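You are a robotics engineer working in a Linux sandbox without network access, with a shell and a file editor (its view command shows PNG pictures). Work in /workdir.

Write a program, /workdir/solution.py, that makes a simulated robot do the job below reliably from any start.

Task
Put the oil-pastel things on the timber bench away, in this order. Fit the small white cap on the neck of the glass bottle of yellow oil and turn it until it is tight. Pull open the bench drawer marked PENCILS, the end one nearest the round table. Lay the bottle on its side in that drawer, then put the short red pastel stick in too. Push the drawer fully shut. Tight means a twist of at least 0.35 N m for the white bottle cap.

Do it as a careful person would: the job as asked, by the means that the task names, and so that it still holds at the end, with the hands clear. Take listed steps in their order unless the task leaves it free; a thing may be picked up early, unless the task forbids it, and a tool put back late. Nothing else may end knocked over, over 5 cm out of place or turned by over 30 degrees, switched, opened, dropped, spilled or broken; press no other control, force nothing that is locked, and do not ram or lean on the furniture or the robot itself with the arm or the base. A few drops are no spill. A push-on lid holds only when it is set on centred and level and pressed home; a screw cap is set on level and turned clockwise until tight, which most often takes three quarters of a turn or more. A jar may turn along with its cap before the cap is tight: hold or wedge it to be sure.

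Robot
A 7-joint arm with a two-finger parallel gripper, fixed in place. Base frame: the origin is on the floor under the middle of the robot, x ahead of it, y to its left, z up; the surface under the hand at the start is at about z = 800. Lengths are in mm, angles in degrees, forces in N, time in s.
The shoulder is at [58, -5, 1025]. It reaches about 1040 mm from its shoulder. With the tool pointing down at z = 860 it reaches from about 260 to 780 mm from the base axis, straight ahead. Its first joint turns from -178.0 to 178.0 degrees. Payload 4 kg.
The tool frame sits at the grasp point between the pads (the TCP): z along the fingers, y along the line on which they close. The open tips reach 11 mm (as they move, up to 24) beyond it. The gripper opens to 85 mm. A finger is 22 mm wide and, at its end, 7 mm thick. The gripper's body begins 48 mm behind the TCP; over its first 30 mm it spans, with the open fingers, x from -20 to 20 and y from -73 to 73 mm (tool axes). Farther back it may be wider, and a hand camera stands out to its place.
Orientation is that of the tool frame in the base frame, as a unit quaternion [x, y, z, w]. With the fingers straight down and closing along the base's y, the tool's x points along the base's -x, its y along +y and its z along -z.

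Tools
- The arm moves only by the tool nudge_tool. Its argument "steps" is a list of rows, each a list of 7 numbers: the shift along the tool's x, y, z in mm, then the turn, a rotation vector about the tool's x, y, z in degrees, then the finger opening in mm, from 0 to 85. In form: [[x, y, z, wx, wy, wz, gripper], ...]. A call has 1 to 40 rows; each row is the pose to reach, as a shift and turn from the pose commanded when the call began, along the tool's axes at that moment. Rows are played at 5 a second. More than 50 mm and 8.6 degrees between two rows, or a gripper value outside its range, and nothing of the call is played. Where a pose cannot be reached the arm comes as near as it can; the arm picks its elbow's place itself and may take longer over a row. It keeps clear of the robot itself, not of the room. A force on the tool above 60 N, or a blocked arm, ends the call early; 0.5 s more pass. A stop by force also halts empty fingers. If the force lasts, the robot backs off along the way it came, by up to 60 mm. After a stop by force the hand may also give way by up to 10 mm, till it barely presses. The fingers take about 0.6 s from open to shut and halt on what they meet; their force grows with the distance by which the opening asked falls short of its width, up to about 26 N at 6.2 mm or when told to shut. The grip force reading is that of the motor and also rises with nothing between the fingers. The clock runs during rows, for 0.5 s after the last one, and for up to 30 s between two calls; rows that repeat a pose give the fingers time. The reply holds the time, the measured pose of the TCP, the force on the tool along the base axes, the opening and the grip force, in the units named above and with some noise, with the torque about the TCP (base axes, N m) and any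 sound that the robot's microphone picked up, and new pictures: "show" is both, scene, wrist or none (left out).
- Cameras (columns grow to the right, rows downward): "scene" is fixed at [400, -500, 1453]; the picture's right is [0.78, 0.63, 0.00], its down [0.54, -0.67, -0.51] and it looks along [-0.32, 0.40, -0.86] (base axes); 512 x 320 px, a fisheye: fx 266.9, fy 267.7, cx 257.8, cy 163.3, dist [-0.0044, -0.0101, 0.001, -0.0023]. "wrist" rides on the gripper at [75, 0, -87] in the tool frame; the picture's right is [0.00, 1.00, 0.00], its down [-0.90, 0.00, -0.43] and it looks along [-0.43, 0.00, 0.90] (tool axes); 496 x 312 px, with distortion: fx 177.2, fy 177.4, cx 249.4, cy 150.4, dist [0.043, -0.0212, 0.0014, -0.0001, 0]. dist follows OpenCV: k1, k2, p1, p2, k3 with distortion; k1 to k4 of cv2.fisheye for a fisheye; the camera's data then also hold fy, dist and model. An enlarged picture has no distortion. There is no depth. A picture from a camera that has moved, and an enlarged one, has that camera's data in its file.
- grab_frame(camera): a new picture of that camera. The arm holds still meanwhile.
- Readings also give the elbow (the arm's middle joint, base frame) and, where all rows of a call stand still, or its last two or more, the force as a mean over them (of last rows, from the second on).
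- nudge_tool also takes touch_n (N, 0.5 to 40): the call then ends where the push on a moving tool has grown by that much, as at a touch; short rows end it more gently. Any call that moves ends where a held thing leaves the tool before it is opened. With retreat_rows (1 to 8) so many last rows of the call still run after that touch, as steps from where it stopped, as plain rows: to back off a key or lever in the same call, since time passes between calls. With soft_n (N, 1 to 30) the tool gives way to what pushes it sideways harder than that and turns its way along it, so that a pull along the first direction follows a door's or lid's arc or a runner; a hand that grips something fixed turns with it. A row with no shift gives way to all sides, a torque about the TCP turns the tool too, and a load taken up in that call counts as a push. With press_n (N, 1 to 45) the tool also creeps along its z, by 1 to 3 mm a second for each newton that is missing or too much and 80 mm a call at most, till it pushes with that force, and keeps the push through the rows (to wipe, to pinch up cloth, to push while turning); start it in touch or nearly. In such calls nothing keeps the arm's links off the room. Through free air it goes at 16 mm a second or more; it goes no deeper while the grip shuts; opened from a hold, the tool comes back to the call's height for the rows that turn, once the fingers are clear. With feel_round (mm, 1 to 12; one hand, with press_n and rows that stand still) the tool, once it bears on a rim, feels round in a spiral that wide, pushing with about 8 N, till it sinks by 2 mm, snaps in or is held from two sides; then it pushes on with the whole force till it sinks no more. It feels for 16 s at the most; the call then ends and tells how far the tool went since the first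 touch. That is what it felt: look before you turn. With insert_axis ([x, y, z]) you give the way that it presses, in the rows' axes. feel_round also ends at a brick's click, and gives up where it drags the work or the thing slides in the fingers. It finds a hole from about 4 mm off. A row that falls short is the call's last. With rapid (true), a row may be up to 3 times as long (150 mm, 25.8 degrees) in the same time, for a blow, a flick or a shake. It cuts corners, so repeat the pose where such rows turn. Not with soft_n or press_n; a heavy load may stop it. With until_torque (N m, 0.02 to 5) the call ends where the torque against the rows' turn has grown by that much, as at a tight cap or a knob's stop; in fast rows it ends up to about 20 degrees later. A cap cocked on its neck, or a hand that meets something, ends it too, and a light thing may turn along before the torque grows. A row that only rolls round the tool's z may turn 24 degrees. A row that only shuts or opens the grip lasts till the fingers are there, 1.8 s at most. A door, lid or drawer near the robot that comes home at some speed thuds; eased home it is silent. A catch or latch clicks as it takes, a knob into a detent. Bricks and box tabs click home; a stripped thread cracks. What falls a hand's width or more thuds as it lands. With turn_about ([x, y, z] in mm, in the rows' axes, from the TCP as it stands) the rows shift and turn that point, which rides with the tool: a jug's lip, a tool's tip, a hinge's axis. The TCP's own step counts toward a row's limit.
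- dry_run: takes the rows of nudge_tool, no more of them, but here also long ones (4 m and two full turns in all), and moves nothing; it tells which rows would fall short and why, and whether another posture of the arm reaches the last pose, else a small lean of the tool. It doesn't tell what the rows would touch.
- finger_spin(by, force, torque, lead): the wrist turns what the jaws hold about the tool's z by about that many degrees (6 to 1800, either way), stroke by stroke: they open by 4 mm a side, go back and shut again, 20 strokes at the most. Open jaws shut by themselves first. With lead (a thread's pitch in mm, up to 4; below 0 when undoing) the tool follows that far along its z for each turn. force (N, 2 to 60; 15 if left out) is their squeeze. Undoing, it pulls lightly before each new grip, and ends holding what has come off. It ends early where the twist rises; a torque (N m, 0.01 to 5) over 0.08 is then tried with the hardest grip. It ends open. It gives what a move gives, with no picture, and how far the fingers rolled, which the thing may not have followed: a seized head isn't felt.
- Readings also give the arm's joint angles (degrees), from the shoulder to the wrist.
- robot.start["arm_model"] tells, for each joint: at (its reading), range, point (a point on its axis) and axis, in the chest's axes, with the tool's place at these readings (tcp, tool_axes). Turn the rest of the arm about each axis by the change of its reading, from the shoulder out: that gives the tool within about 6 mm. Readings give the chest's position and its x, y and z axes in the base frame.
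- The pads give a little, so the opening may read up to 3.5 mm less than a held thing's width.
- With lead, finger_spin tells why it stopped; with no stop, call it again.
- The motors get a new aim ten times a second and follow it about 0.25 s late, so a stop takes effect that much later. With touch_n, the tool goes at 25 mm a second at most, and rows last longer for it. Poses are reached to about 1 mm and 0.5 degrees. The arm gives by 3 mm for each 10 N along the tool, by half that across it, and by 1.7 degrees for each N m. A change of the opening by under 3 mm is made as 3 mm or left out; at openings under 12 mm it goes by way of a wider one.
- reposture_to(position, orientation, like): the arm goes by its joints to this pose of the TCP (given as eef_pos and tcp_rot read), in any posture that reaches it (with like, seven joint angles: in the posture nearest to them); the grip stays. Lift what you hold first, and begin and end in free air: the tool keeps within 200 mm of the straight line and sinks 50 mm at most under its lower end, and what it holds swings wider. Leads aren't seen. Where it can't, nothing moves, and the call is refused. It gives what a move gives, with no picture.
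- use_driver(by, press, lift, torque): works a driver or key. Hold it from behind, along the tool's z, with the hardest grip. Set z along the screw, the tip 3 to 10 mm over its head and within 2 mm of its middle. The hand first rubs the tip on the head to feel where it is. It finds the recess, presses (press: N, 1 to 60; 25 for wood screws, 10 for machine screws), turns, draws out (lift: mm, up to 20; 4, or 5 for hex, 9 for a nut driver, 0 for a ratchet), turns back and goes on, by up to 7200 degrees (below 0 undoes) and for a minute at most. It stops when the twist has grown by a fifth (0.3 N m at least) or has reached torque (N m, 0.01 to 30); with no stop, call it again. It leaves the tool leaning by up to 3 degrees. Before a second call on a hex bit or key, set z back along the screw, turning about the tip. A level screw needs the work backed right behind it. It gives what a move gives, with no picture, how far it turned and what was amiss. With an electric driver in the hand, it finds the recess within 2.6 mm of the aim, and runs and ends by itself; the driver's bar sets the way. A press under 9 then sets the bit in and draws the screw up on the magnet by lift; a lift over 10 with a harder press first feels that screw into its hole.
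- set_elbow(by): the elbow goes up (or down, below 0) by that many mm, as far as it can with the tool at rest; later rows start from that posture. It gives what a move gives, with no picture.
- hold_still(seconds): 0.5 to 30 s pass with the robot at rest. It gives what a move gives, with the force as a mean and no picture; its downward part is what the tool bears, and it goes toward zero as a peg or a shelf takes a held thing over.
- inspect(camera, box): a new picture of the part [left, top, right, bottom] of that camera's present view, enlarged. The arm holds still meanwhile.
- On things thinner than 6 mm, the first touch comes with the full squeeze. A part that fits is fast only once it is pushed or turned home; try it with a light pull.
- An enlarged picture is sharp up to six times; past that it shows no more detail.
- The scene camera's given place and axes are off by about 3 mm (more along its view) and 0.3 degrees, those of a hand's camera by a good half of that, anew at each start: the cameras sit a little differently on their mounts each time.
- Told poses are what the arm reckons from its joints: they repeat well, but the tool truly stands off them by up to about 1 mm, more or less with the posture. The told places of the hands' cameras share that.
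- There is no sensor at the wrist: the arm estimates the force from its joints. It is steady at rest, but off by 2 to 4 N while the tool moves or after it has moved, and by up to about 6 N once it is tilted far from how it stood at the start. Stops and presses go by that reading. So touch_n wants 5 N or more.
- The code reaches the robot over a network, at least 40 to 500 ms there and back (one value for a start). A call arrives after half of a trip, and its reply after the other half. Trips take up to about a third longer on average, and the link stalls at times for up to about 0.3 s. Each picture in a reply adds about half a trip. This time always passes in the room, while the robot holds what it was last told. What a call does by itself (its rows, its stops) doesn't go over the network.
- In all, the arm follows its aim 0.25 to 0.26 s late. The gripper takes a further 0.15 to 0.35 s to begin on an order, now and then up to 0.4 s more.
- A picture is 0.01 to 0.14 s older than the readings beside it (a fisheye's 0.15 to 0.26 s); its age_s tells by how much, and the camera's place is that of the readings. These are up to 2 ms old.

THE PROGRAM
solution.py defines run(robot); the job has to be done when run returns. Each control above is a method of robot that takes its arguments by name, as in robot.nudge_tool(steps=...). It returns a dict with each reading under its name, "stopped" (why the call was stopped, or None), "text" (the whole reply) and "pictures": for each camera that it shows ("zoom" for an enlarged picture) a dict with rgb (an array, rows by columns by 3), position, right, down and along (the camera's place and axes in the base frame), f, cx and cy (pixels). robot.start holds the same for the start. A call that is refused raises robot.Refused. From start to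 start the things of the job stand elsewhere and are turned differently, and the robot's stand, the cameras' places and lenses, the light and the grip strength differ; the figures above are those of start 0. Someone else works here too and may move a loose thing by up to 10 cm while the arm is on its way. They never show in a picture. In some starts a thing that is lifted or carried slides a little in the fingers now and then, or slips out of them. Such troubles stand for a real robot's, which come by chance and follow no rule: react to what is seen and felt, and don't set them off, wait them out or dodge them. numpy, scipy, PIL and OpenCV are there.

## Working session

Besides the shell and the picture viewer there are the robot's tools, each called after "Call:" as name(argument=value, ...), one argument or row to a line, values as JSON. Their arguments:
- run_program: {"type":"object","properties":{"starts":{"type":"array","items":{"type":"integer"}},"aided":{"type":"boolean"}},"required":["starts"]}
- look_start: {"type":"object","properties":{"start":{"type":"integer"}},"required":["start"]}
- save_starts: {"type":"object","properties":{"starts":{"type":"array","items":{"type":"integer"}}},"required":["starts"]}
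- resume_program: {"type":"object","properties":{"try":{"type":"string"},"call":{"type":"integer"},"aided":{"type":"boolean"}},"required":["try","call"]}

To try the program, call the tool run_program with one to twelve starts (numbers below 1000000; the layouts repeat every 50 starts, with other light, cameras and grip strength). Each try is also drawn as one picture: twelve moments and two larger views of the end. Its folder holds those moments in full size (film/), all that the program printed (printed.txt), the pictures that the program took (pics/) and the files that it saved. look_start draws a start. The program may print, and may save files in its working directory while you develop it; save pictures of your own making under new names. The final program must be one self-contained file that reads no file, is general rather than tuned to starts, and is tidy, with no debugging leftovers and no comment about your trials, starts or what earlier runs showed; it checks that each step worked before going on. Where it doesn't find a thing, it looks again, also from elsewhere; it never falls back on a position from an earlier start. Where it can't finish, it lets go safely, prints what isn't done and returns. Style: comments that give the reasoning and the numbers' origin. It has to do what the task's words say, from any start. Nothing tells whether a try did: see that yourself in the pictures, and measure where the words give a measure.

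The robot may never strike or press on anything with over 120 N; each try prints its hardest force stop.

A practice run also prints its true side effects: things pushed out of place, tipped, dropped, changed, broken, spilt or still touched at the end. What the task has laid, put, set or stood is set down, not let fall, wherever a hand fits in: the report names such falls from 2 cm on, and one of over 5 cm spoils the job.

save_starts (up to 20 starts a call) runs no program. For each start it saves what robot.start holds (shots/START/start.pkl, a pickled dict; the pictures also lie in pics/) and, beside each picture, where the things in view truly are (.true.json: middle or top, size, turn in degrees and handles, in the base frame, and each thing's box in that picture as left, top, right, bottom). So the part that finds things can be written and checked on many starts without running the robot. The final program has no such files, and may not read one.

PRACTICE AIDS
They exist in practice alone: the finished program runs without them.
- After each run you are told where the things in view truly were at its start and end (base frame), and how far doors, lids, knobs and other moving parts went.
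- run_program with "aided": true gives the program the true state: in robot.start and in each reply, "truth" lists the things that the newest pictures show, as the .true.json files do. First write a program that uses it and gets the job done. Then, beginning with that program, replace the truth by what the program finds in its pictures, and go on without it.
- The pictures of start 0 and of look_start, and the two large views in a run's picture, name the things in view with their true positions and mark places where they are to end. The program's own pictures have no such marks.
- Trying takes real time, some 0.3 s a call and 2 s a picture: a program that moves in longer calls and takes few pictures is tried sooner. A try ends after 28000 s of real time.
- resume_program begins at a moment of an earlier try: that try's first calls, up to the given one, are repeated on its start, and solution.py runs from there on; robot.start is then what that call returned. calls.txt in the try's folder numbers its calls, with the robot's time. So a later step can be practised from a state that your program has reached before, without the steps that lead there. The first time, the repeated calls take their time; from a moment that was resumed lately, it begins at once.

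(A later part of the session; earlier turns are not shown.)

```bash
cd /workdir; cat dev/parts/c1_eyes.py dev/parts/y_log.py
```

```text
class View:
    """A picture with its camera, taken with the hand at a pose and the fingers at a width."""

    def __init__(self, picture, pose, width):
        self.position = np.array(picture["position"], float)
        self.axes = np.column_stack([picture["right"], picture["down"], picture["along"]])
        self.focal = np.array([picture["f"], picture.get("fy", picture["f"])])
        self.centre = np.array([picture["cx"], picture["cy"]])
        self.distortion = np.array(picture.get("dist", np.zeros(5)), float)
        self.size = np.array(picture["rgb"].shape[1::-1])
        # Differences of logarithms don't depend on the exposure or the colour cast.
        red, green, blue = np.log(np.moveaxis(picture["rgb"], 2, 0).astype(np.float32) + 12)
        self.bright = green
        self.white = blue + 2 * (blue - red)        # white over wood over oil
        self.plain = blue - red                     # steel over wood, in sun or shade
        self.red = red - 1.5 * green + 0.5 * blue   # the pastel over wood and oil
        self.pale = green + 4 * np.minimum(green - red, -0.03)      # the bench top over soil and mulch
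        # What the gripper hides: the hulls of its fingers and its body, in the tool frame.
        half, tip = width / 2, 26 - width / 7
        finger = np.array([(12, half - 2, tip), (12, half + 10, tip), (-12, half - 2, tip - 20), (14, 75, -55),
                           (14, 42 + 0.7 * half, -27), (20, 0.7 * half - 4, -60), (20, 0.7 * half, -80), (20, 75, -80)])
        self.hidden = np.zeros(green.shape, np.uint8)
        for part in (finger, finger * (1, -1, 1), list(itertools.product([20], (-45, 45), (-52, -80)))):
            cv2.fillConvexPoly(self.hidden, cv2.convexHull(self.project(to_base(pose, part)).astype(np.int32)), 1)

    def project(self, points):
        """Column and row of points; far outside the picture for those that are behind."""
        local = (points - self.position) @ self.axes
        flat = local[..., :2] / np.maximum(local[..., 2:], 1e-3)
        x, y = flat[..., :1], flat[..., 1:]
        k1, k2, p1, p2, k3 = self.distortion
        # The polynomial holds within the picture only, and would fold far points back into it.
        square = np.minimum(x * x + y * y, 3)
        bend = 1 + square * (k1 + square * (k2 + square * k3)) + 2 * np.clip(p1 * y + p2 * x, -0.01, 0.01)
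        return np.clip((flat * bend + square * (p2, p1)) * self.focal + self.centre, -9999, 9999)

    def pixel_size(self, point):
        """In mm, at a point."""
        return np.linalg.norm(point - self.position) / self.focal[0]

    def sample(self, image, points):
        """An image's values at rows of points; NaN outside of it and behind the gripper."""
        return cv2.remap(np.where(self.hidden, np.float32("nan"), image), self.project(points).astype(np.float32),
                         None, cv2.INTER_LINEAR, borderValue=np.nan)

    def edge_score(self, image, points, tangents, weights, reach):
        """How well each row of points lies on edges of the image, from -1 to 1.

        Seen along its tangent, an edge is to be higher on the left.  It is
        sampled reach mm to either side; no one point counts for too much.
        """
        image = blurred(image, np.clip(0.5 * reach / self.pixel_size(points.mean(axis=(0, 1))), 0.5, 12))
        across = reach * unit(np.cross(tangents, points - self.position))
        step = np.nan_to_num(self.sample(image, points + across) - self.sample(image, points - across))
        return step / (np.abs(step) + 0.25) @ weights / weights.sum()


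def blurred(image, pixels):
    return cv2.GaussianBlur(image, (0, 0), pixels)


def climb(score, start, reach, finest):
    """Refine three numbers, all in mm, on ever finer grids; gives them and their score."""
    steps = np.array(list(itertools.product(range(-2, 3), repeat=3)))
    while True:
        for _ in range(4):
            tries = start + 0.5 * reach * steps
            scores = score(tries, reach)
            start = tries[np.argmax(scores)]
            if np.abs(steps[np.argmax(scores)]).max() < 2:
                break
        if reach <= finest:
            return start, scores.max()
        reach /= 2


def polyline(corners, spacing):
    """Points and tangents along straight edges."""
    points = [np.linspace(a, b, int(np.linalg.norm(b - a) / spacing) + 2)[1:-1]
              for a, b in zip(np.array(corners[:-1], float), corners[1:])]
    return np.vstack(points), np.vstack([np.tile(unit(row[-1] - row[0]), (len(row), 1)) for row in points])


# ---- the bench

def rough_bench(views):
    """A first bench frame, or None: its top is pale and smooth, the ground darker or speckled."""
    cell, half, arm = 16.0, 150, 75
    offsets = cell * np.arange(-half, half + 1)
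    plane = np.dstack([*np.meshgrid(offsets, offsets), np.full((len(offsets),) * 2, BENCH_Z)])
    votes = []
    for view in views:
        grain = np.abs(blurred(view.bright, 1.2) - blurred(view.bright, 3))
        # In sun and shade this is about 9.5 for the top, and 7 to 8 for the ground.
        smooth = blurred(view.bright, 3) - np.log(blurred(grain, 3) + 0.003)
        votes.append(view.sample(np.tanh(smooth - 8.4), plane))
    votes = (np.nansum(votes, axis=0) / np.maximum(np.isfinite(votes).sum(axis=0), 1)).astype(np.float32)
    corners, around = plane[arm:-arm, arm:-arm], plane[half - arm:half + arm + 1, half - arm:half + arm + 1]
    best, bench = 0, None
    for heading in range(0, 360, 3):
        inward, left = level(heading), level(heading + 90)
        x, y = around @ inward, around @ left
        # Left out are the canvases, the chairs, and the drawers' fronts that may show under the edge.
        bare = (x > 0) & (y < 0) & (x < np.where(y > CLUTTER_Y, 650, CLUTTER_X))
        ground = ((x < -40) | (y > 20) & (x < 300)) * np.exp(-np.maximum(-x, y).clip(0) / 300)
        template = bare - ground - 0.5 * ((y > 0) & (y < 100) & (x > 300))
        beside_robot = np.maximum(corners @ inward, -corners @ left) > 150
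        scores = cv2.matchTemplate(votes, template.astype(np.float32), cv2.TM_CCORR)
        _, score, _, (column, row) = cv2.minMaxLoc(scores, beside_robot.astype(np.uint8))
        if score > best:
            best, bench = score, make_pose(at_height(corners[row, column], 0), turn("z", heading))
    return bench


def fit_bench(views, bench):
    """Refine a bench frame on the top's two edges; gives it, and the score of the worse edge."""
    edges = [polyline([(700, 0, BENCH_Z), (0, 0, BENCH_Z)], 10), polyline([(0, 0, BENCH_Z), (0, -900, BENCH_Z)], 10)]

    def frames(tries):
        return np.array([bench @ make_pose((x, y, 0), turn("z", np.degrees(swing / 400))) for x, y, swing in tries])

    def scores(tries, reach):
        moves = frames(tries).transpose(0, 2, 1)
        for points, tangents in edges:
            shown = [np.isfinite(view.sample(view.pale, to_base(bench, [points]))[0]) + 1e-6 for view in views]
            yield sum(weights.sum() * view.edge_score(view.pale, points @ moves[:, :3, :3] + moves[:, 3:, :3],
                                                      tangents @ moves[:, :3, :3], weights, reach)
                      for view, weights in zip(views, shown)) / max(np.sum(shown), 20)
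    best, _ = climb(lambda tries, reach: sum(scores(tries, reach)), np.zeros(3), 24, 3)
    return frames([best])[0], min(scores([best], 6))[0]


# ---- the things

# Outlines of round things, as seen from any side.  A row holds a point, its tangent
# and a weight.  Points and tangents count along four ways: toward the camera across
# the axis, to the picture's right, along the axis from the foot, and the picture's up.

def rim(height, radius, begin, end, weight, count=12):
    """Part of a circle round the axis; 0 degrees is nearest to the camera.
    With rising angles the whiter side is above the near half, and within the far one."""
    angle, way = np.radians(np.linspace(begin, end, count)), np.sign(end - begin)
    cos, sin, one = np.cos(angle), np.sin(angle), np.ones(count)
    return np.column_stack([radius * cos, radius * sin, height * one, 0 * one,
                            -way * sin, way * cos, 0 * one, 0 * one, weight / count * one])


def flanks(begin, end, radius, weight, count=4):
    """Both sides of a cylinder; with rising heights it is whiter than what is behind it."""
    return np.array([(0, side * radius, height, 0, 0, 0, side * np.sign(end - begin), 0, weight / count / 2)
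                     for side in (-1, 1) for height in np.linspace(begin, end, count)])


def dome(height, radius, weight, count=5):
    """Both sides of a dark half ball, short of its top."""
    return np.array([(0, side * radius * np.cos(angle), height, radius * np.sin(angle),
                      0, np.sin(angle), 0, -side * np.cos(angle), weight / count / 2)
                     for side in (-1, 1) for angle in np.radians(np.linspace(0, 35, count))])


def stick_ends(length, weight):
    """The upper and lower edges at both ends of a square stick."""
    return np.array([(near, across, height, 0, 0, way, 0, 0, weight / 8)
                     for height, way in ((0, 1), (length, -1)) for near in (-5, 5) for across in (-3, 3)])


# Heights and radii as fitted to wrist pictures.  The glass neck hardly shows; the white ring under it does.
RING = np.vstack([rim(119.0, 15.1, -90, 90, 2), rim(125.2, 12.5, 80, -80, 1.5)])
LABEL = np.vstack([rim(76.2, BOTTLE_RADIUS, 75, -75, 2), rim(19.3, BOTTLE_RADIUS, -75, 75, 1)])
BODY = np.vstack([LABEL, flanks(90, 80, BOTTLE_RADIUS, 1, 2), dome(90, BOTTLE_RADIUS, 1)])
CAPPED_TOP = np.vstack([rim(119.0, 15.1, -70, 70, 1.5), rim(146.1, 17.3, 100, 260, 1), flanks(128, 143, 17.3, 1.5)])
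CAP = np.vstack([rim(21.3, 17.3, 90, 270, 4.5), flanks(5, 16, 17.3, 1, 2),
                 rim(21.3, 17.3, -80, 80, 2), rim(0, 17.3, -80, 80, 2.5)])
HELD_CAP = np.vstack([rim(21.3, 17.15, 110, 250, 1, 20), rim(0, 17.15, -80, 80, 1, 20)])
PASTEL = np.vstack([flanks(4, PASTEL_LENGTH - 4, 6.8, 2, 8), stick_ends(PASTEL_LENGTH, 1)])
HANDLE_BAR = flanks(-40, 40, 4.1, 1, 10)
# The PENCILS label, from the bar's middle along the bench's axes.
HANDLE_LABEL = polyline([(37.5, 40, 29), (37.5, -40, 29), (37.5, -40, 49.3), (37.5, 40, 49.3), (37.5, 40, 29)], 5)

# In an enlarged picture a thing in full view scores about 0.7, and other things 0.2 to 0.4.
# The bottle scores less where the gap in its label faces the camera.
ENOUGH, SURE = {"bottle": 0.38, "cap": 0.5, "pastel": 0.5}, 0.6


def lay_out(view, outline, feet, axes):
    """An outline's points, tangents and weights, for things with these feet and axes."""
    axes = np.broadcast_to(axes, feet.shape)
    back = unit(view.position - feet - outline[:, 2].mean() * axes)
    right = unit(np.cross(axes, back) + 1e-9)
    ways = np.stack([np.cross(right, axes), right, axes, np.cross(back, right)], axis=1)
    return feet[:, None] + outline[:, :4] @ ways, outline[:, 4:8] @ ways, outline[:, 8]


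def rate(view, thing, shifts, reach, outline=None):
    """How well a picture shows the thing after each of those shifts."""
    if outline is None:
        bottle = np.vstack([BODY, CAPPED_TOP if thing.capped else RING])
        outline = {"cap": CAP, "pastel": PASTEL, "bottle": bottle}[thing.name]
    middles, headings = thing.shift_by(shifts)
    angles = np.radians(headings)
    axes = np.column_stack([np.cos(angles), np.sin(angles), 0 * angles]) if thing.lying else UP
    image = view.red if thing.name == "pastel" else view.white
    return view.edge_score(image, *lay_out(view, outline, middles - thing.length / 2 * axes, axes), reach)


def fit(view, thing):
    """The thing as it best fits a picture near its given place, and the score."""
    def score(shifts, reach):
        # Its height is known, but for the few mm that the camera may be off.
        return rate(view, thing, shifts, reach) - 0.003 * (shifts[:, 2] * (not thing.lying)) ** 2
    finest = max(2.0 if thing.lying else 0.5, 1.2 * view.pixel_size(thing.middle))
    best, quality = climb(score, np.zeros(3), 4.0, finest)
    return thing.shifted(best), quality


def scan(view, thing, places, count):
    """The likeliest few of many places for a thing, well apart, as fits with their scores."""
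    angles = np.arange(0, 180 if thing.name == "pastel" else 360, 15 if thing.lying else 360)
    shifts = np.vstack([np.column_stack([(places - thing.middle)[:, :2], np.full(len(places), swing)])
                        for swing in np.radians(angles) * thing.footprint])
    scores = np.concatenate([rate(view, thing, part, 4.0) for part in np.array_split(shifts, 1 + len(shifts) // 4000)])
    found = []
    for _ in range(count):
        best = shifts[np.argmax(scores)]
        found.append(fit(view, thing.shifted(best)))
        scores[np.linalg.norm((shifts - best)[:, :2], axis=1) < 25] = -1
    return found


def disc(centre, radius, spacing=4.0):
    """A horizontal grid of points."""
    offsets = spacing * np.arange(-(radius // spacing), radius // spacing + 1)
    return centre + np.array([(x, y, 0) for x in offsets for y in offsets if np.hypot(x, y) <= radius])


class Eyes:
    """Takes wrist pictures and finds things in them."""

    def __init__(self, hand):
        self.hand = hand
        # The camera rides on the hand, so one picture tells where a point will lie in any other.
        self.first_pose = hand.pose
        self.first_view = View(hand.reading["pictures"]["wrist"], hand.pose, hand.width)

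    def view(self):
        picture = self.hand.robot.grab_frame(camera="wrist")["pictures"]["wrist"]
        return View(picture, self.hand.pose, self.hand.width)

    def zoom(self, point, span, width=None):
        """An enlarged picture that shows span mm round a point.  It has an exposure of
        its own, and so also shows what the sun bleaches in the whole picture."""
        first = self.first_view
        point = to_base(self.first_pose, to_local(self.hand.pose, point))
        pixels = first.project(point + span / 2 * np.vstack([first.axes.T[:2], -first.axes.T[:2]]))
        extent = first.size * np.clip((np.ptp(pixels, axis=0) / first.size).max(), 0.17, 1)
        corner = np.clip(pixels.mean(axis=0) - extent / 2, 0, first.size - extent)
        reply = self.hand.robot.inspect(camera="wrist", box=[int(edge) for edge in (*corner, *(corner + extent))])
        return View(reply["pictures"]["zoom"], self.hand.pose, width or self.hand.width)

    def close_look(self, thing):
        """The best fit within 30 mm of a thing's supposed place, and its score."""
        view = self.zoom(thing.middle, thing.length + 75)
        return max(scan(view, thing, disc(thing.middle, 30), 2), key=lambda found: found[1])

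    def find(self, view, guesses):
        """Look in a picture for a thing, given as pairs of how and where it may lie.
        Its likeliest places are then checked in enlarged pictures.  Gives it, or None."""
        likely = [found for thing, places in guesses for found in scan(view, thing, places, 3)]
        best, best_score = None, 0
        for thing, score in sorted(likely, key=lambda found: -found[1])[:3]:
            if score > 0.6 * ENOUGH[thing.name] and best_score < SURE:
                thing, score = self.close_look(thing)
                if score > max(best_score, ENOUGH[thing.name]):
                    best, best_score = thing, score
        return best

    def find_again(self, thing):
        """A thing where it was, or as far off as someone may have moved it; else None."""
        seen, score = self.close_look(thing)
        if score > SURE or score > ENOUGH[thing.name] and thing.change_to(seen) < 10:
            return seen
        return self.find(self.view(), [(thing, disc(thing.middle, 130))])

    def cap_and_neck(self, cap, bottle):
        """The held cap's middle and the mouth of the bottle under it, each None if it
        doesn't show.  Both come from one picture, so that the camera's errors cancel."""
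        view = self.zoom(cap.middle - 15 * UP, 75, width=85.0)
        places = []
        for thing, outline, enough in ((cap, HELD_CAP, 0.35), (bottle, RING, 0.55)):
            shifts = np.vstack([disc(height * UP, 10, 1.5) for height in (-6, -3, 0, 3)])
            start = shifts[np.argmax(rate(view, thing, shifts, 1.5, outline))]
            best, score = climb(lambda tries, reach: rate(view, thing, tries, reach, outline), start, 1.0, 0.25)
            places.append(thing.middle + best if score > enough else None)
        middle, neck = places
        return middle, None if neck is None else neck + BOTTLE_HEIGHT / 2 * UP

    def find_handle(self, bench, expected):
        """The middle of the bar that has the label over it, anywhere along the drawer's way, or None."""
        axes = bench[:3, :3].T
        for span in (170, 1000):
            view = self.zoom(expected + 15 * UP, span)

            def score(shifts, reach):
                middles = expected + shifts @ axes
                points, tangents = (rows @ axes for rows in HANDLE_LABEL)
                bar = view.edge_score(view.plain, *lay_out(view, HANDLE_BAR, middles, axes[1]), reach)
                label = view.edge_score(view.white, middles[:, None] + points, tangents, np.ones(len(points)), reach)
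                return (bar + label) / 2 - 0.001 * shifts[:, 2] ** 2
            shifts = np.array(list(itertools.product(range(-300, 301, 4), range(-16, 17, 4), (-3, 0, 3))), float)
            best, quality = climb(score, shifts[np.argmax(score(shifts, 3.0))], 2.0, max(1.0, view.pixel_size(expected)))
            if quality > 0.38:
                return expected + best @ axes
        return None


# ================= DEV: logging
import sys, builtins, pickle, traceback
_f = open('log.txt', 'w')
def print(*a):
    builtins.print(*a, file=_f, flush=True)
    if str(a[0]).startswith(('Stopped', '!!', 'The hand')): builtins.print(*a)
JOB = [None]; TRUTH = {}; NPIC = [0]
NAMES = {"bottle": "linseed oil bottle", "cap": "white bottle cap", "pastel": "dark red pastel"}
class Log:
    def __init__(s, r): s.r = r; s.start = r.start; s.Refused = r.Refused; s.n = 0; s.d0 = 0
    def __getattr__(s, name):
        def call(**kw):
            st = []; f = sys._getframe(1)
            while f and f.f_code.co_name not in ('repeat', 'run', '_run'): st.append(f.f_code.co_name); f = f.f_back
            try: o = getattr(s.r, name)(**kw)
            except s.Refused as e: print('REFUSED', name, e); raise
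            s.n += 1
            where = '<'.join(x for x in st if x not in ('play', 'move', '<genexpr>', 'logged'))
            if 'eef_pos' in o:
                extra = [p for p in o['text'].split('\n') if p.split(':')[0] not in ('time', 'eef_pos', 'tcp_rot', 'force', 'moment', 'grip_width', 'grasp_force', 'joint angles', 'elbow', 'chest position', 'chest axes', "joints allow a turn about the tool's z of", 'truth')]
                print(s.n, f"t{o['time']:.0f}", where, 'p', o['eef_pos'], 'F', o['force'], 'M', o['moment'], 'w', o['grip_width'], o['grasp_force'], 'j', [round(j) for j in o['joint angles']], '|'.join(extra)[:400])
                if o['stopped'] and 'touch_n' not in kw: print('!! stop', s.n, where, o['stopped'])
            else:
                TRUTH.update({k['name']: k for k in o.get('truth') or []})
                j = JOB[0]; pic = dict(*o['pictures'].values()); pic['rgb'] = cv2.imencode('.jpg', pic['rgb'], [cv2.IMWRITE_JPEG_QUALITY, 97])[1]
                pickle.dump(dict(pic=pic, truth=dict(TRUTH), pose=j.hand.pose, width=j.hand.width, pulled=j.pulled, capped=j.capped, bench=j.bench, things={k: tuple(t) for k, t in j.things.items()}),
                            open(f'v{s.n:03d}_{[x for x in st if x != "logged"][1]}.pkl', 'wb'))
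                print(s.n, 'PIC', where)
            return o
        return call
def _wrap(owner, name, show):
    inner = owner[name] if isinstance(owner, dict) else getattr(owner, name)
    def logged(*a, **k):
        r = inner(*a, **k); show(r, *a); return r
    if isinstance(owner, dict): owner[name] = logged
    else: setattr(owner, name, logged)
def _err(t):
    k = TRUTH.get(NAMES[t.name]); return '' if k is None else f"err {(t.middle - k['centre'])[:2]} tilt {k.get('tilt')}"
_wrap(Eyes, 'close_look', lambda r, s, t: print('  LOOK', t.name, r[0].middle, round(float(r[0].heading)), 'lying' * r[0].lying, f'score {r[1]:.2f} change {t.change_to(r[0]):.1f}', _err(r[0])))
_wrap(Eyes, 'find_again', lambda r, s, t: (r is None or t.change_to(r) > 15) and print('!! again', t.name, t.middle, None if r is None else r.middle))
_wrap(Eyes, 'cap_and_neck', lambda r, s, c, b: print('  CAPNECK', r, 'from', c.middle, b.middle, [TRUTH.get(NAMES[n], {}).get('centre') for n in ('cap', 'bottle')]))
_wrap(Eyes, 'find_handle', lambda r, s, b, e: print('  HANDLE' if r is not None else '!! no handle', None if r is None else (r - e) @ b[:3, :3], JOB[0].pulled))
_wrap(globals(), 'fit_bench', lambda r, v, b: print('  BENCH', r[0][:2, 3], round(heading_of(r[0][:3, 0]), 1), round(r[1], 2)))
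_wrap(Job, 'tighten_cap', lambda r, s: print('  TORQUE' if r >= TIGHT else '!! torque', round(r, 2)))
_wrap(Job, 'let_go', lambda r, s: print('!! let go', s.hand.robot.n))
_wrap(Job, 'pick', lambda r, s, n, c, w: r is None and print('!! pick failed', n, s.hand.robot.n))
_wrap(Job, 'set_cap_on', lambda r, s, h: r or print('!! cap not on', s.hand.robot.n))
_Job = Job
class Job(_Job):
    def __init__(s, r): JOB[0] = s; _Job.__init__(s, r)
_run = run
def run(robot):
    np.set_printoptions(precision=1, suppress=True)
    _run(Log(robot))
```

```bash
cd /workdir; ls runs/027_start132; cut -c1-260 runs/027_start132/log.txt | tail -40; echo; cut -c1-260 runs/027_start116/log.txt | tail -30
```

```text
calls.txt
film
film.png
log.txt
pics
printed.txt
solution.py
v002_find_bench.pkl
v004_find_bench.pkl
v006_find_bench.pkl
v008_find_bench.pkl
v009_need.pkl
v010_close_look.pkl
v011_close_look.pkl
v012_close_look.pkl
v015_close_look.pkl
v017_close_look.pkl
v020_close_look.pkl
v038_close_look.pkl
v040_close_look.pkl
v043_close_look.pkl
v058_close_look.pkl
v060_close_look.pkl
v063_close_look.pkl
v070_close_look.pkl
v072_cap_and_neck.pkl
v110_find_handle.pkl
v117_find_handle.pkl
v124_close_look.pkl
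v126_close_look.pkl
v129_close_look.pkl
v143_close_look.pkl
v148_close_look.pkl
v150_close_look.pkl
v153_close_look.pkl
127 t226 go<pick<lay_bottle p [492.2, -326.4, 903.0] F [0.0, -1.8, 1.6] M [0.2, 0.02, 0.33] w 85.2 0.0 j [-88, 58, -33, 92, -48, 58, 133] 
128 t227 go<pick<lay_bottle p [528.7, -303.6, 885.6] F [-0.7, -2.2, 1.9] M [0.17, 0.16, 0.47] w 85.2 0.1 j [-84, 61, -33, 93, -52, 53, 135] 
129 PIC zoom<close_look<find_again<look_again<pick<lay_bottle
  LOOK bottle [ 573.2 -276.   876. ] 28  score 0.65 change 0.9 err [ 1.2 -0. ] tilt 0
130 t231 feel<pick<lay_bottle p [571.2, -277.5, 865.7] F [-1.1, -1.1, 1.9] M [0.09, -0.17, 0.1] w 85.2 0.1 j [-79, 64, -35, 93, -55, 47, 137] 
131 t231 go<settle<pick<lay_bottle p [571.0, -277.5, 864.6] F [-0.7, -1.3, 2.4] M [0.08, -0.11, 0.18] w 85.2 0.1 j [-79, 64, -35, 93, -55, 47, 138] 
132 t233 grip<pick<lay_bottle p [570.9, -276.8, 864.8] F [-1.5, -0.6, 2.4] M [0.03, -0.15, 0.05] w 56.9 41.4 j [-79, 64, -36, 94, -55, 47, 138] mean force: [-1.18, -0.71, 2.46]
133 t234 go<lay_bottle p [571.8, -276.7, 895.5] F [-0.9, -1.4, -1.5] M [0.14, 0.15, 0.25] w 56.9 41.8 j [-79, 60, -36, 94, -55, 48, 134] 
134 t236 go<lay_bottle p [549.0, -214.7, 897.1] F [0.3, -1.2, -1.9] M [0.14, 0.24, 0.21] w 55.9 39.0 j [-53, 36, -17, 97, -34, 44, 100] 
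135 t238 go<lay_bottle p [526.0, -148.2, 894.7] F [0.4, -1.0, -3.6] M [0.24, -0.03, 0.03] w 57.6 41.7 j [-21, 32, -1, 93, -4, 54, 73] 
136 t240 go<lay_bottle p [504.2, -85.5, 897.3] F [-0.3, -0.5, -4.5] M [0.16, -0.27, 0.17] w 56.9 41.7 j [0, 31, 2, 96, 16, 58, 65] 
137 t242 go<lay_bottle p [482.3, -20.9, 895.4] F [0.0, -1.2, -4.6] M [0.06, 0.04, 0.08] w 56.9 41.9 j [11, 26, -3, 109, 31, 50, 70] 
138 t244 go<lay_bottle p [482.3, -22.3, 690.4] F [0.9, 1.2, -1.3] M [-0.35, 0.05, 0.06] w 56.4 41.8 j [22, 52, 13, 115, 45, 17, 46] 
139 t247 feel<set_down<lay_bottle p [482.1, -21.3, 679.3] F [0.0, 0.4, -2.2] M [-0.19, 0.08, 0.1] w 56.4 41.7 j [23, 54, 14, 115, 46, 16, 45] stopped in row 7: the force on the tool changed by as much as was asked; the commanded pose now lies on the row's line
140 t248 feel<set_down<lay_bottle p [482.3, -21.4, 679.3] F [-0.5, 0.7, -3.2] M [-0.36, 0.14, -0.01] w 56.4 41.5 j [22, 54, 13, 115, 46, 17, 46] stopped in row 3: the force on the tool changed by as much as was asked; the commanded pose now lies on the row's l
141 t250 grip<set_down<lay_bottle p [482.3, -21.5, 679.3] F [-0.2, 0.5, -1.4] M [-0.45, 0.14, 0.0] w 85.2 0.0 j [22, 54, 13, 115, 46, 16, 46] mean force: [-0.25, 0.48, -1.59]
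142 t252 go<lay_bottle p [481.2, -21.3, 779.6] F [0.1, 0.5, -1.4] M [-0.23, -0.03, 0.04] w 85.2 0.2 j [16, 39, 4, 115, 40, 31, 56] 
143 PIC zoom<close_look<find_again<lay_bottle
  LOOK bottle [486.2 -29.2 667. ] 104 lying score 0.69 change 20.3 err [-1.8  4.8] tilt 90
!! again bottle [479.2 -11.2 667. ] [486.2 -29.2 667. ]
144 t254 go<lay_bottle p [482.5, -20.9, 896.2] F [-0.2, 0.3, -1.0] M [-0.04, 0.04, 0.06] w 85.2 0.1 j [10, 26, -4, 109, 32, 49, 69] 
145 t255 go<lay_bottle p [481.5, -21.8, 1020.8] F [0.7, -0.5, -0.9] M [-0.1, 0.06, -0.1] w 85.2 0.0 j [8, 16, -6, 97, 25, 69, 81] 
146 t261 reposture<travel<travel<pick<bring_near<rearrange<put_pastel p [710.5, -224.7, 1019.6] F [0.2, 0.4, -0.4] M [-0.05, 0.02, -0.03] w 85.2 0.0 j [-20, 50, -2, 34, 0, 86, 10] 
147 t262 grip<pick<bring_near<rearrange<put_pastel p [710.4, -224.4, 1020.0] F [0.0, 0.3, -0.3] M [-0.04, -0.03, -0.03] w 85.2 0.1 j [-20, 50, -2, 34, 0, 86, 10] mean force: [0.08, 0.39, -0.2]
148 PIC zoom<close_look<find_again<look_again<pick<bring_near<rearrange<put_pastel
  LOOK pastel [ 779.2 -245.4  806. ] 80 lying score 0.79 change 1.4 err [ 3.2 -1.4] tilt 0
149 t264 go<pick<bring_near<rearrange<put_pastel p [765.4, -242.3, 896.2] F [0.5, -0.6, -0.1] M [0.13, 0.16, 0.15] w 85.2 0.1 j [-20, 64, -1, 26, -1, 79, 10] 
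150 PIC zoom<close_look<find_again<look_again<pick<bring_near<rearrange<put_pastel
  LOOK pastel [ 779.2 -245.4  806. ] 80 lying score 0.78 change 0.0 err [ 3.2 -1.4] tilt 0
151 t266 go<pick<bring_near<rearrange<put_pastel p [766.1, -243.0, 898.1] F [0.0, -0.4, 0.2] M [0.05, 0.1, 0.15] w 85.2 0.1 j [-20, 64, -1, 26, -1, 79, 10] 
152 t267 go<pick<bring_near<rearrange<put_pastel p [770.5, -244.1, 866.2] F [0.4, -0.8, 0.8] M [0.07, 0.18, 0.0] w 85.2 0.2 j [-20, 66, -1, 29, -1, 75, 10] 
153 PIC zoom<close_look<find_again<look_again<pick<bring_near<rearrange<put_pastel
  LOOK pastel [ 778.2 -245.4  806. ] 80 lying score 0.78 change 1.0 err [ 2.2 -1.4] tilt 0
154 t269 feel<pick<bring_near<rearrange<put_pastel p [777.2, -245.1, 826.7] F [0.1, -0.2, 0.6] M [0.11, 0.03, -0.03] w 85.2 0.1 j [-20, 70, -1, 28, -1, 73, 10] 
155 t270 go<settle<pick<bring_near<rearrange<put_pastel p [777.4, -245.0, 828.2] F [-0.1, -0.2, -0.4] M [0.02, 0.02, -0.03] w 85.2 0.0 j [-20, 70, -1, 28, -1, 73, 10] 
156 t272 grip<pick<bring_near<rearrange<put_pastel p [777.6, -244.9, 830.3] F [0.5, -0.7, 2.4] M [0.25, 0.14, -0.01] w 64.1 42.1 j [-20, 69, -1, 28, -1, 73, 10] mean force: [0.51, -0.67, 1.63]
157 t273 go<bring_near<rearrange<put_pastel p [777.2, -244.9, 839.8] F [0.2, 0.1, 0.2] M [-0.11, 0.1, -0.03] w 64.1 42.3 j [-20, 69, -1, 28, -1, 74, 10] 
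158 t276 go<bring_near<rearrange<put_pastel p [620.4, -177.1, 843.3] F [0.0, -1.7, -0.5] M [0.08, -0.05, 0.0] w 12.0 0.7 j [-20, 42, -2, 85, 0, 43, 10] stopped in row 12: the held thing left the tool; the commanded pose is now the measured one
!! stop 158 go<bring_near<rearrange<put_pastel stopped in row 12: the held thing left the tool; the commanded pose is now the measured one
159 t279 go<let_go p [777.4, -244.6, 842.0] F [-0.5, 0.5, -0.1] M [0.06, -0.01, 0.03] w 0.0 33.5 j [-20, 68, -1, 28, -1, 74, 10] 

15 PIC zoom<close_look<find<need<cap_bottle
  LOOK cap [ 48.8 633.  811.5] 0  score 0.72 change 1.8 err [-1.2  3. ] tilt 0
16 PIC zoom<close_look<find<need<cap_bottle
  LOOK pastel [200.  861.5 806. ] 163 lying score 0.78 change 3.2 err [-2.   2.5] tilt 0
17 t32 reposture<travel<travel<pick<bring_near<rearrange<cap_bottle p [142.8, 889.6, 1020.3] F [-2.2, -0.1, 0.4] M [0.1, -0.08, -0.46] w 85.1 0.1 j [85, 52, 1, 66, 4, -6, -5] 
18 t33 grip<pick<bring_near<rearrange<cap_bottle p [142.8, 889.4, 1020.4] F [-2.1, 0.3, 0.6] M [0.06, -0.05, -0.45] w 85.1 0.0 j [85, 52, 1, 66, 4, -6, -5] mean force: [-2.13, 0.24, 0.54]
19 PIC zoom<close_look<find_again<look_again<pick<bring_near<rearrange<cap_bottle
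  LOOK bottle [151.5 984.  870.5] 0  score 0.72 change 0.5 err [-1.5  3. ] tilt 0
20 t35 go<pick<bring_near<rearrange<cap_bottle p [142.7, 889.7, 898.5] F [-3.5, 0.4, 0.1] M [-0.04, -0.08, -0.5] w 85.1 0.0 j [84, 62, -1, 70, 1, -20, 0] 
21 PIC zoom<close_look<find_again<look_again<pick<bring_near<rearrange<cap_bottle
  LOOK bottle [152.5 983.8 871.2] 0  score 0.69 change 1.3 err [-0.5  2.8] tilt 0
22 t36 go<pick<bring_near<rearrange<cap_bottle p [142.7, 888.7, 900.8] F [-2.1, 0.1, 0.9] M [-0.07, 0.11, -0.43] w 85.1 0.2 j [85, 62, 1, 70, 0, -19, 0] 
23 t37 go<pick<bring_near<rearrange<cap_bottle p [148.6, 930.2, 883.3] F [-1.5, 0.2, 0.2] M [0.14, 0.1, -0.33] w 85.1 0.0 j [84, 68, 0, 57, 0, -14, 0] 
24 PIC zoom<close_look<find_again<look_again<pick<bring_near<rearrange<cap_bottle
  LOOK bottle [152.  983.5 871.8] 0  score 0.67 change 0.8 err [-1.   2.5] tilt 0
25 t40 feel<pick<bring_near<rearrange<cap_bottle p [151.9, 980.1, 863.7] F [-3.4, 0.6, -0.7] M [0.14, -0.1, -0.63] w 85.1 0.1 j [84, 78, -2, 37, 2, -3, 0] 
26 t41 go<settle<pick<bring_near<rearrange<cap_bottle p [152.3, 981.7, 862.3] F [-1.8, -0.4, 0.9] M [0.04, 0.0, -0.36] w 85.1 0.0 j [84, 79, -2, 36, 2, -3, 0] 
27 t42 go<settle<pick<bring_near<rearrange<cap_bottle p [151.6, 981.1, 863.7] F [-3.3, 1.0, 0.4] M [0.0, 0.04, -0.63] w 85.1 0.1 j [84, 78, -1, 36, 2, -2, 0] 
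28 t43 go<settle<pick<bring_near<rearrange<cap_bottle p [152.6, 981.0, 862.3] F [-1.2, 0.1, 0.9] M [-0.12, 0.12, -0.29] w 85.1 0.0 j [84, 78, -1, 36, 1, -2, -1] 
29 t45 grip<pick<bring_near<rearrange<cap_bottle p [152.5, 981.1, 862.4] F [-1.5, -0.6, 2.0] M [-0.22, 0.12, -0.33] w 56.0 21.9 j [84, 78, 0, 36, 1, -2, -1] mean force: [-1.39, -0.47, 1.61]
30 t47 go<bring_near<rearrange<cap_bottle p [152.7, 976.3, 863.0] F [-3.0, 2.1, 0.2] M [-0.08, -0.1, -0.55] w 56.0 21.8 j [84, 77, -1, 37, 1, 0, 0] stops so far: 1|stopped in row 5: the arm was blocked; the commanded pose is now the measured one
!! stop 30 go<bring_near<rearrange<cap_bottle stopped in row 5: the arm was blocked; the commanded pose is now the measured one
31 t50 go<bring_near<rearrange<cap_bottle p [151.8, 976.0, 863.2] F [-2.2, -0.2, 1.2] M [0.06, 0.06, -0.39] w 56.0 21.7 j [84, 77, -1, 37, 1, 0, 0] stops so far: 2|stopped in row 5: the arm was blocked; the commanded pose is now the measured one
Stopped: the arm was stopped on its way. Not done: capping the bottle, opening the drawer, laying the bottle in the drawer, putting the pastel in, shutting the drawer.
32 t51 feel<set_down<let_go p [152.0, 980.0, 862.9] F [-2.0, 0.8, 0.4] M [0.21, 0.01, -0.54] w 56.0 21.2 j [84, 78, -1, 36, 1, -2, 0] stops so far: 2|stopped in row 6: the force on the tool changed by as much as was asked; the commanded pose now lies on the ro
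33 t53 grip<set_down<let_go p [152.0, 979.9, 862.9] F [-1.5, -0.6, -0.1] M [0.18, 0.09, -0.47] w 82.9 0.2 j [84, 78, -1, 36, 1, -2, 0] mean force: [-1.63, -0.43, -0.26]|stops so far: 2
34 t54 grip<let_go p [152.1, 979.9, 863.0] F [-1.5, -0.8, -0.2] M [0.21, 0.08, -0.48] w 82.9 0.1 j [84, 78, -1, 36, 1, -2, 0] mean force: [-1.48, -0.6, -0.08]|stops so far: 2
35 t56 go<let_go p [148.9, 942.4, 878.1] F [-2.3, 1.3, 1.5] M [-0.33, 0.01, -0.65] w 82.9 0.1 j [84, 70, 0, 52, 1, -10, 0] stops so far: 2
36 t58 go<let_go p [148.5, 943.8, 1020.0] F [-2.6, 1.2, 0.0] M [0.08, 0.03, -0.7] w 82.9 0.1 j [84, 60, -1, 48, 1, 5, 0] stops so far: 2
!! let go 36
```

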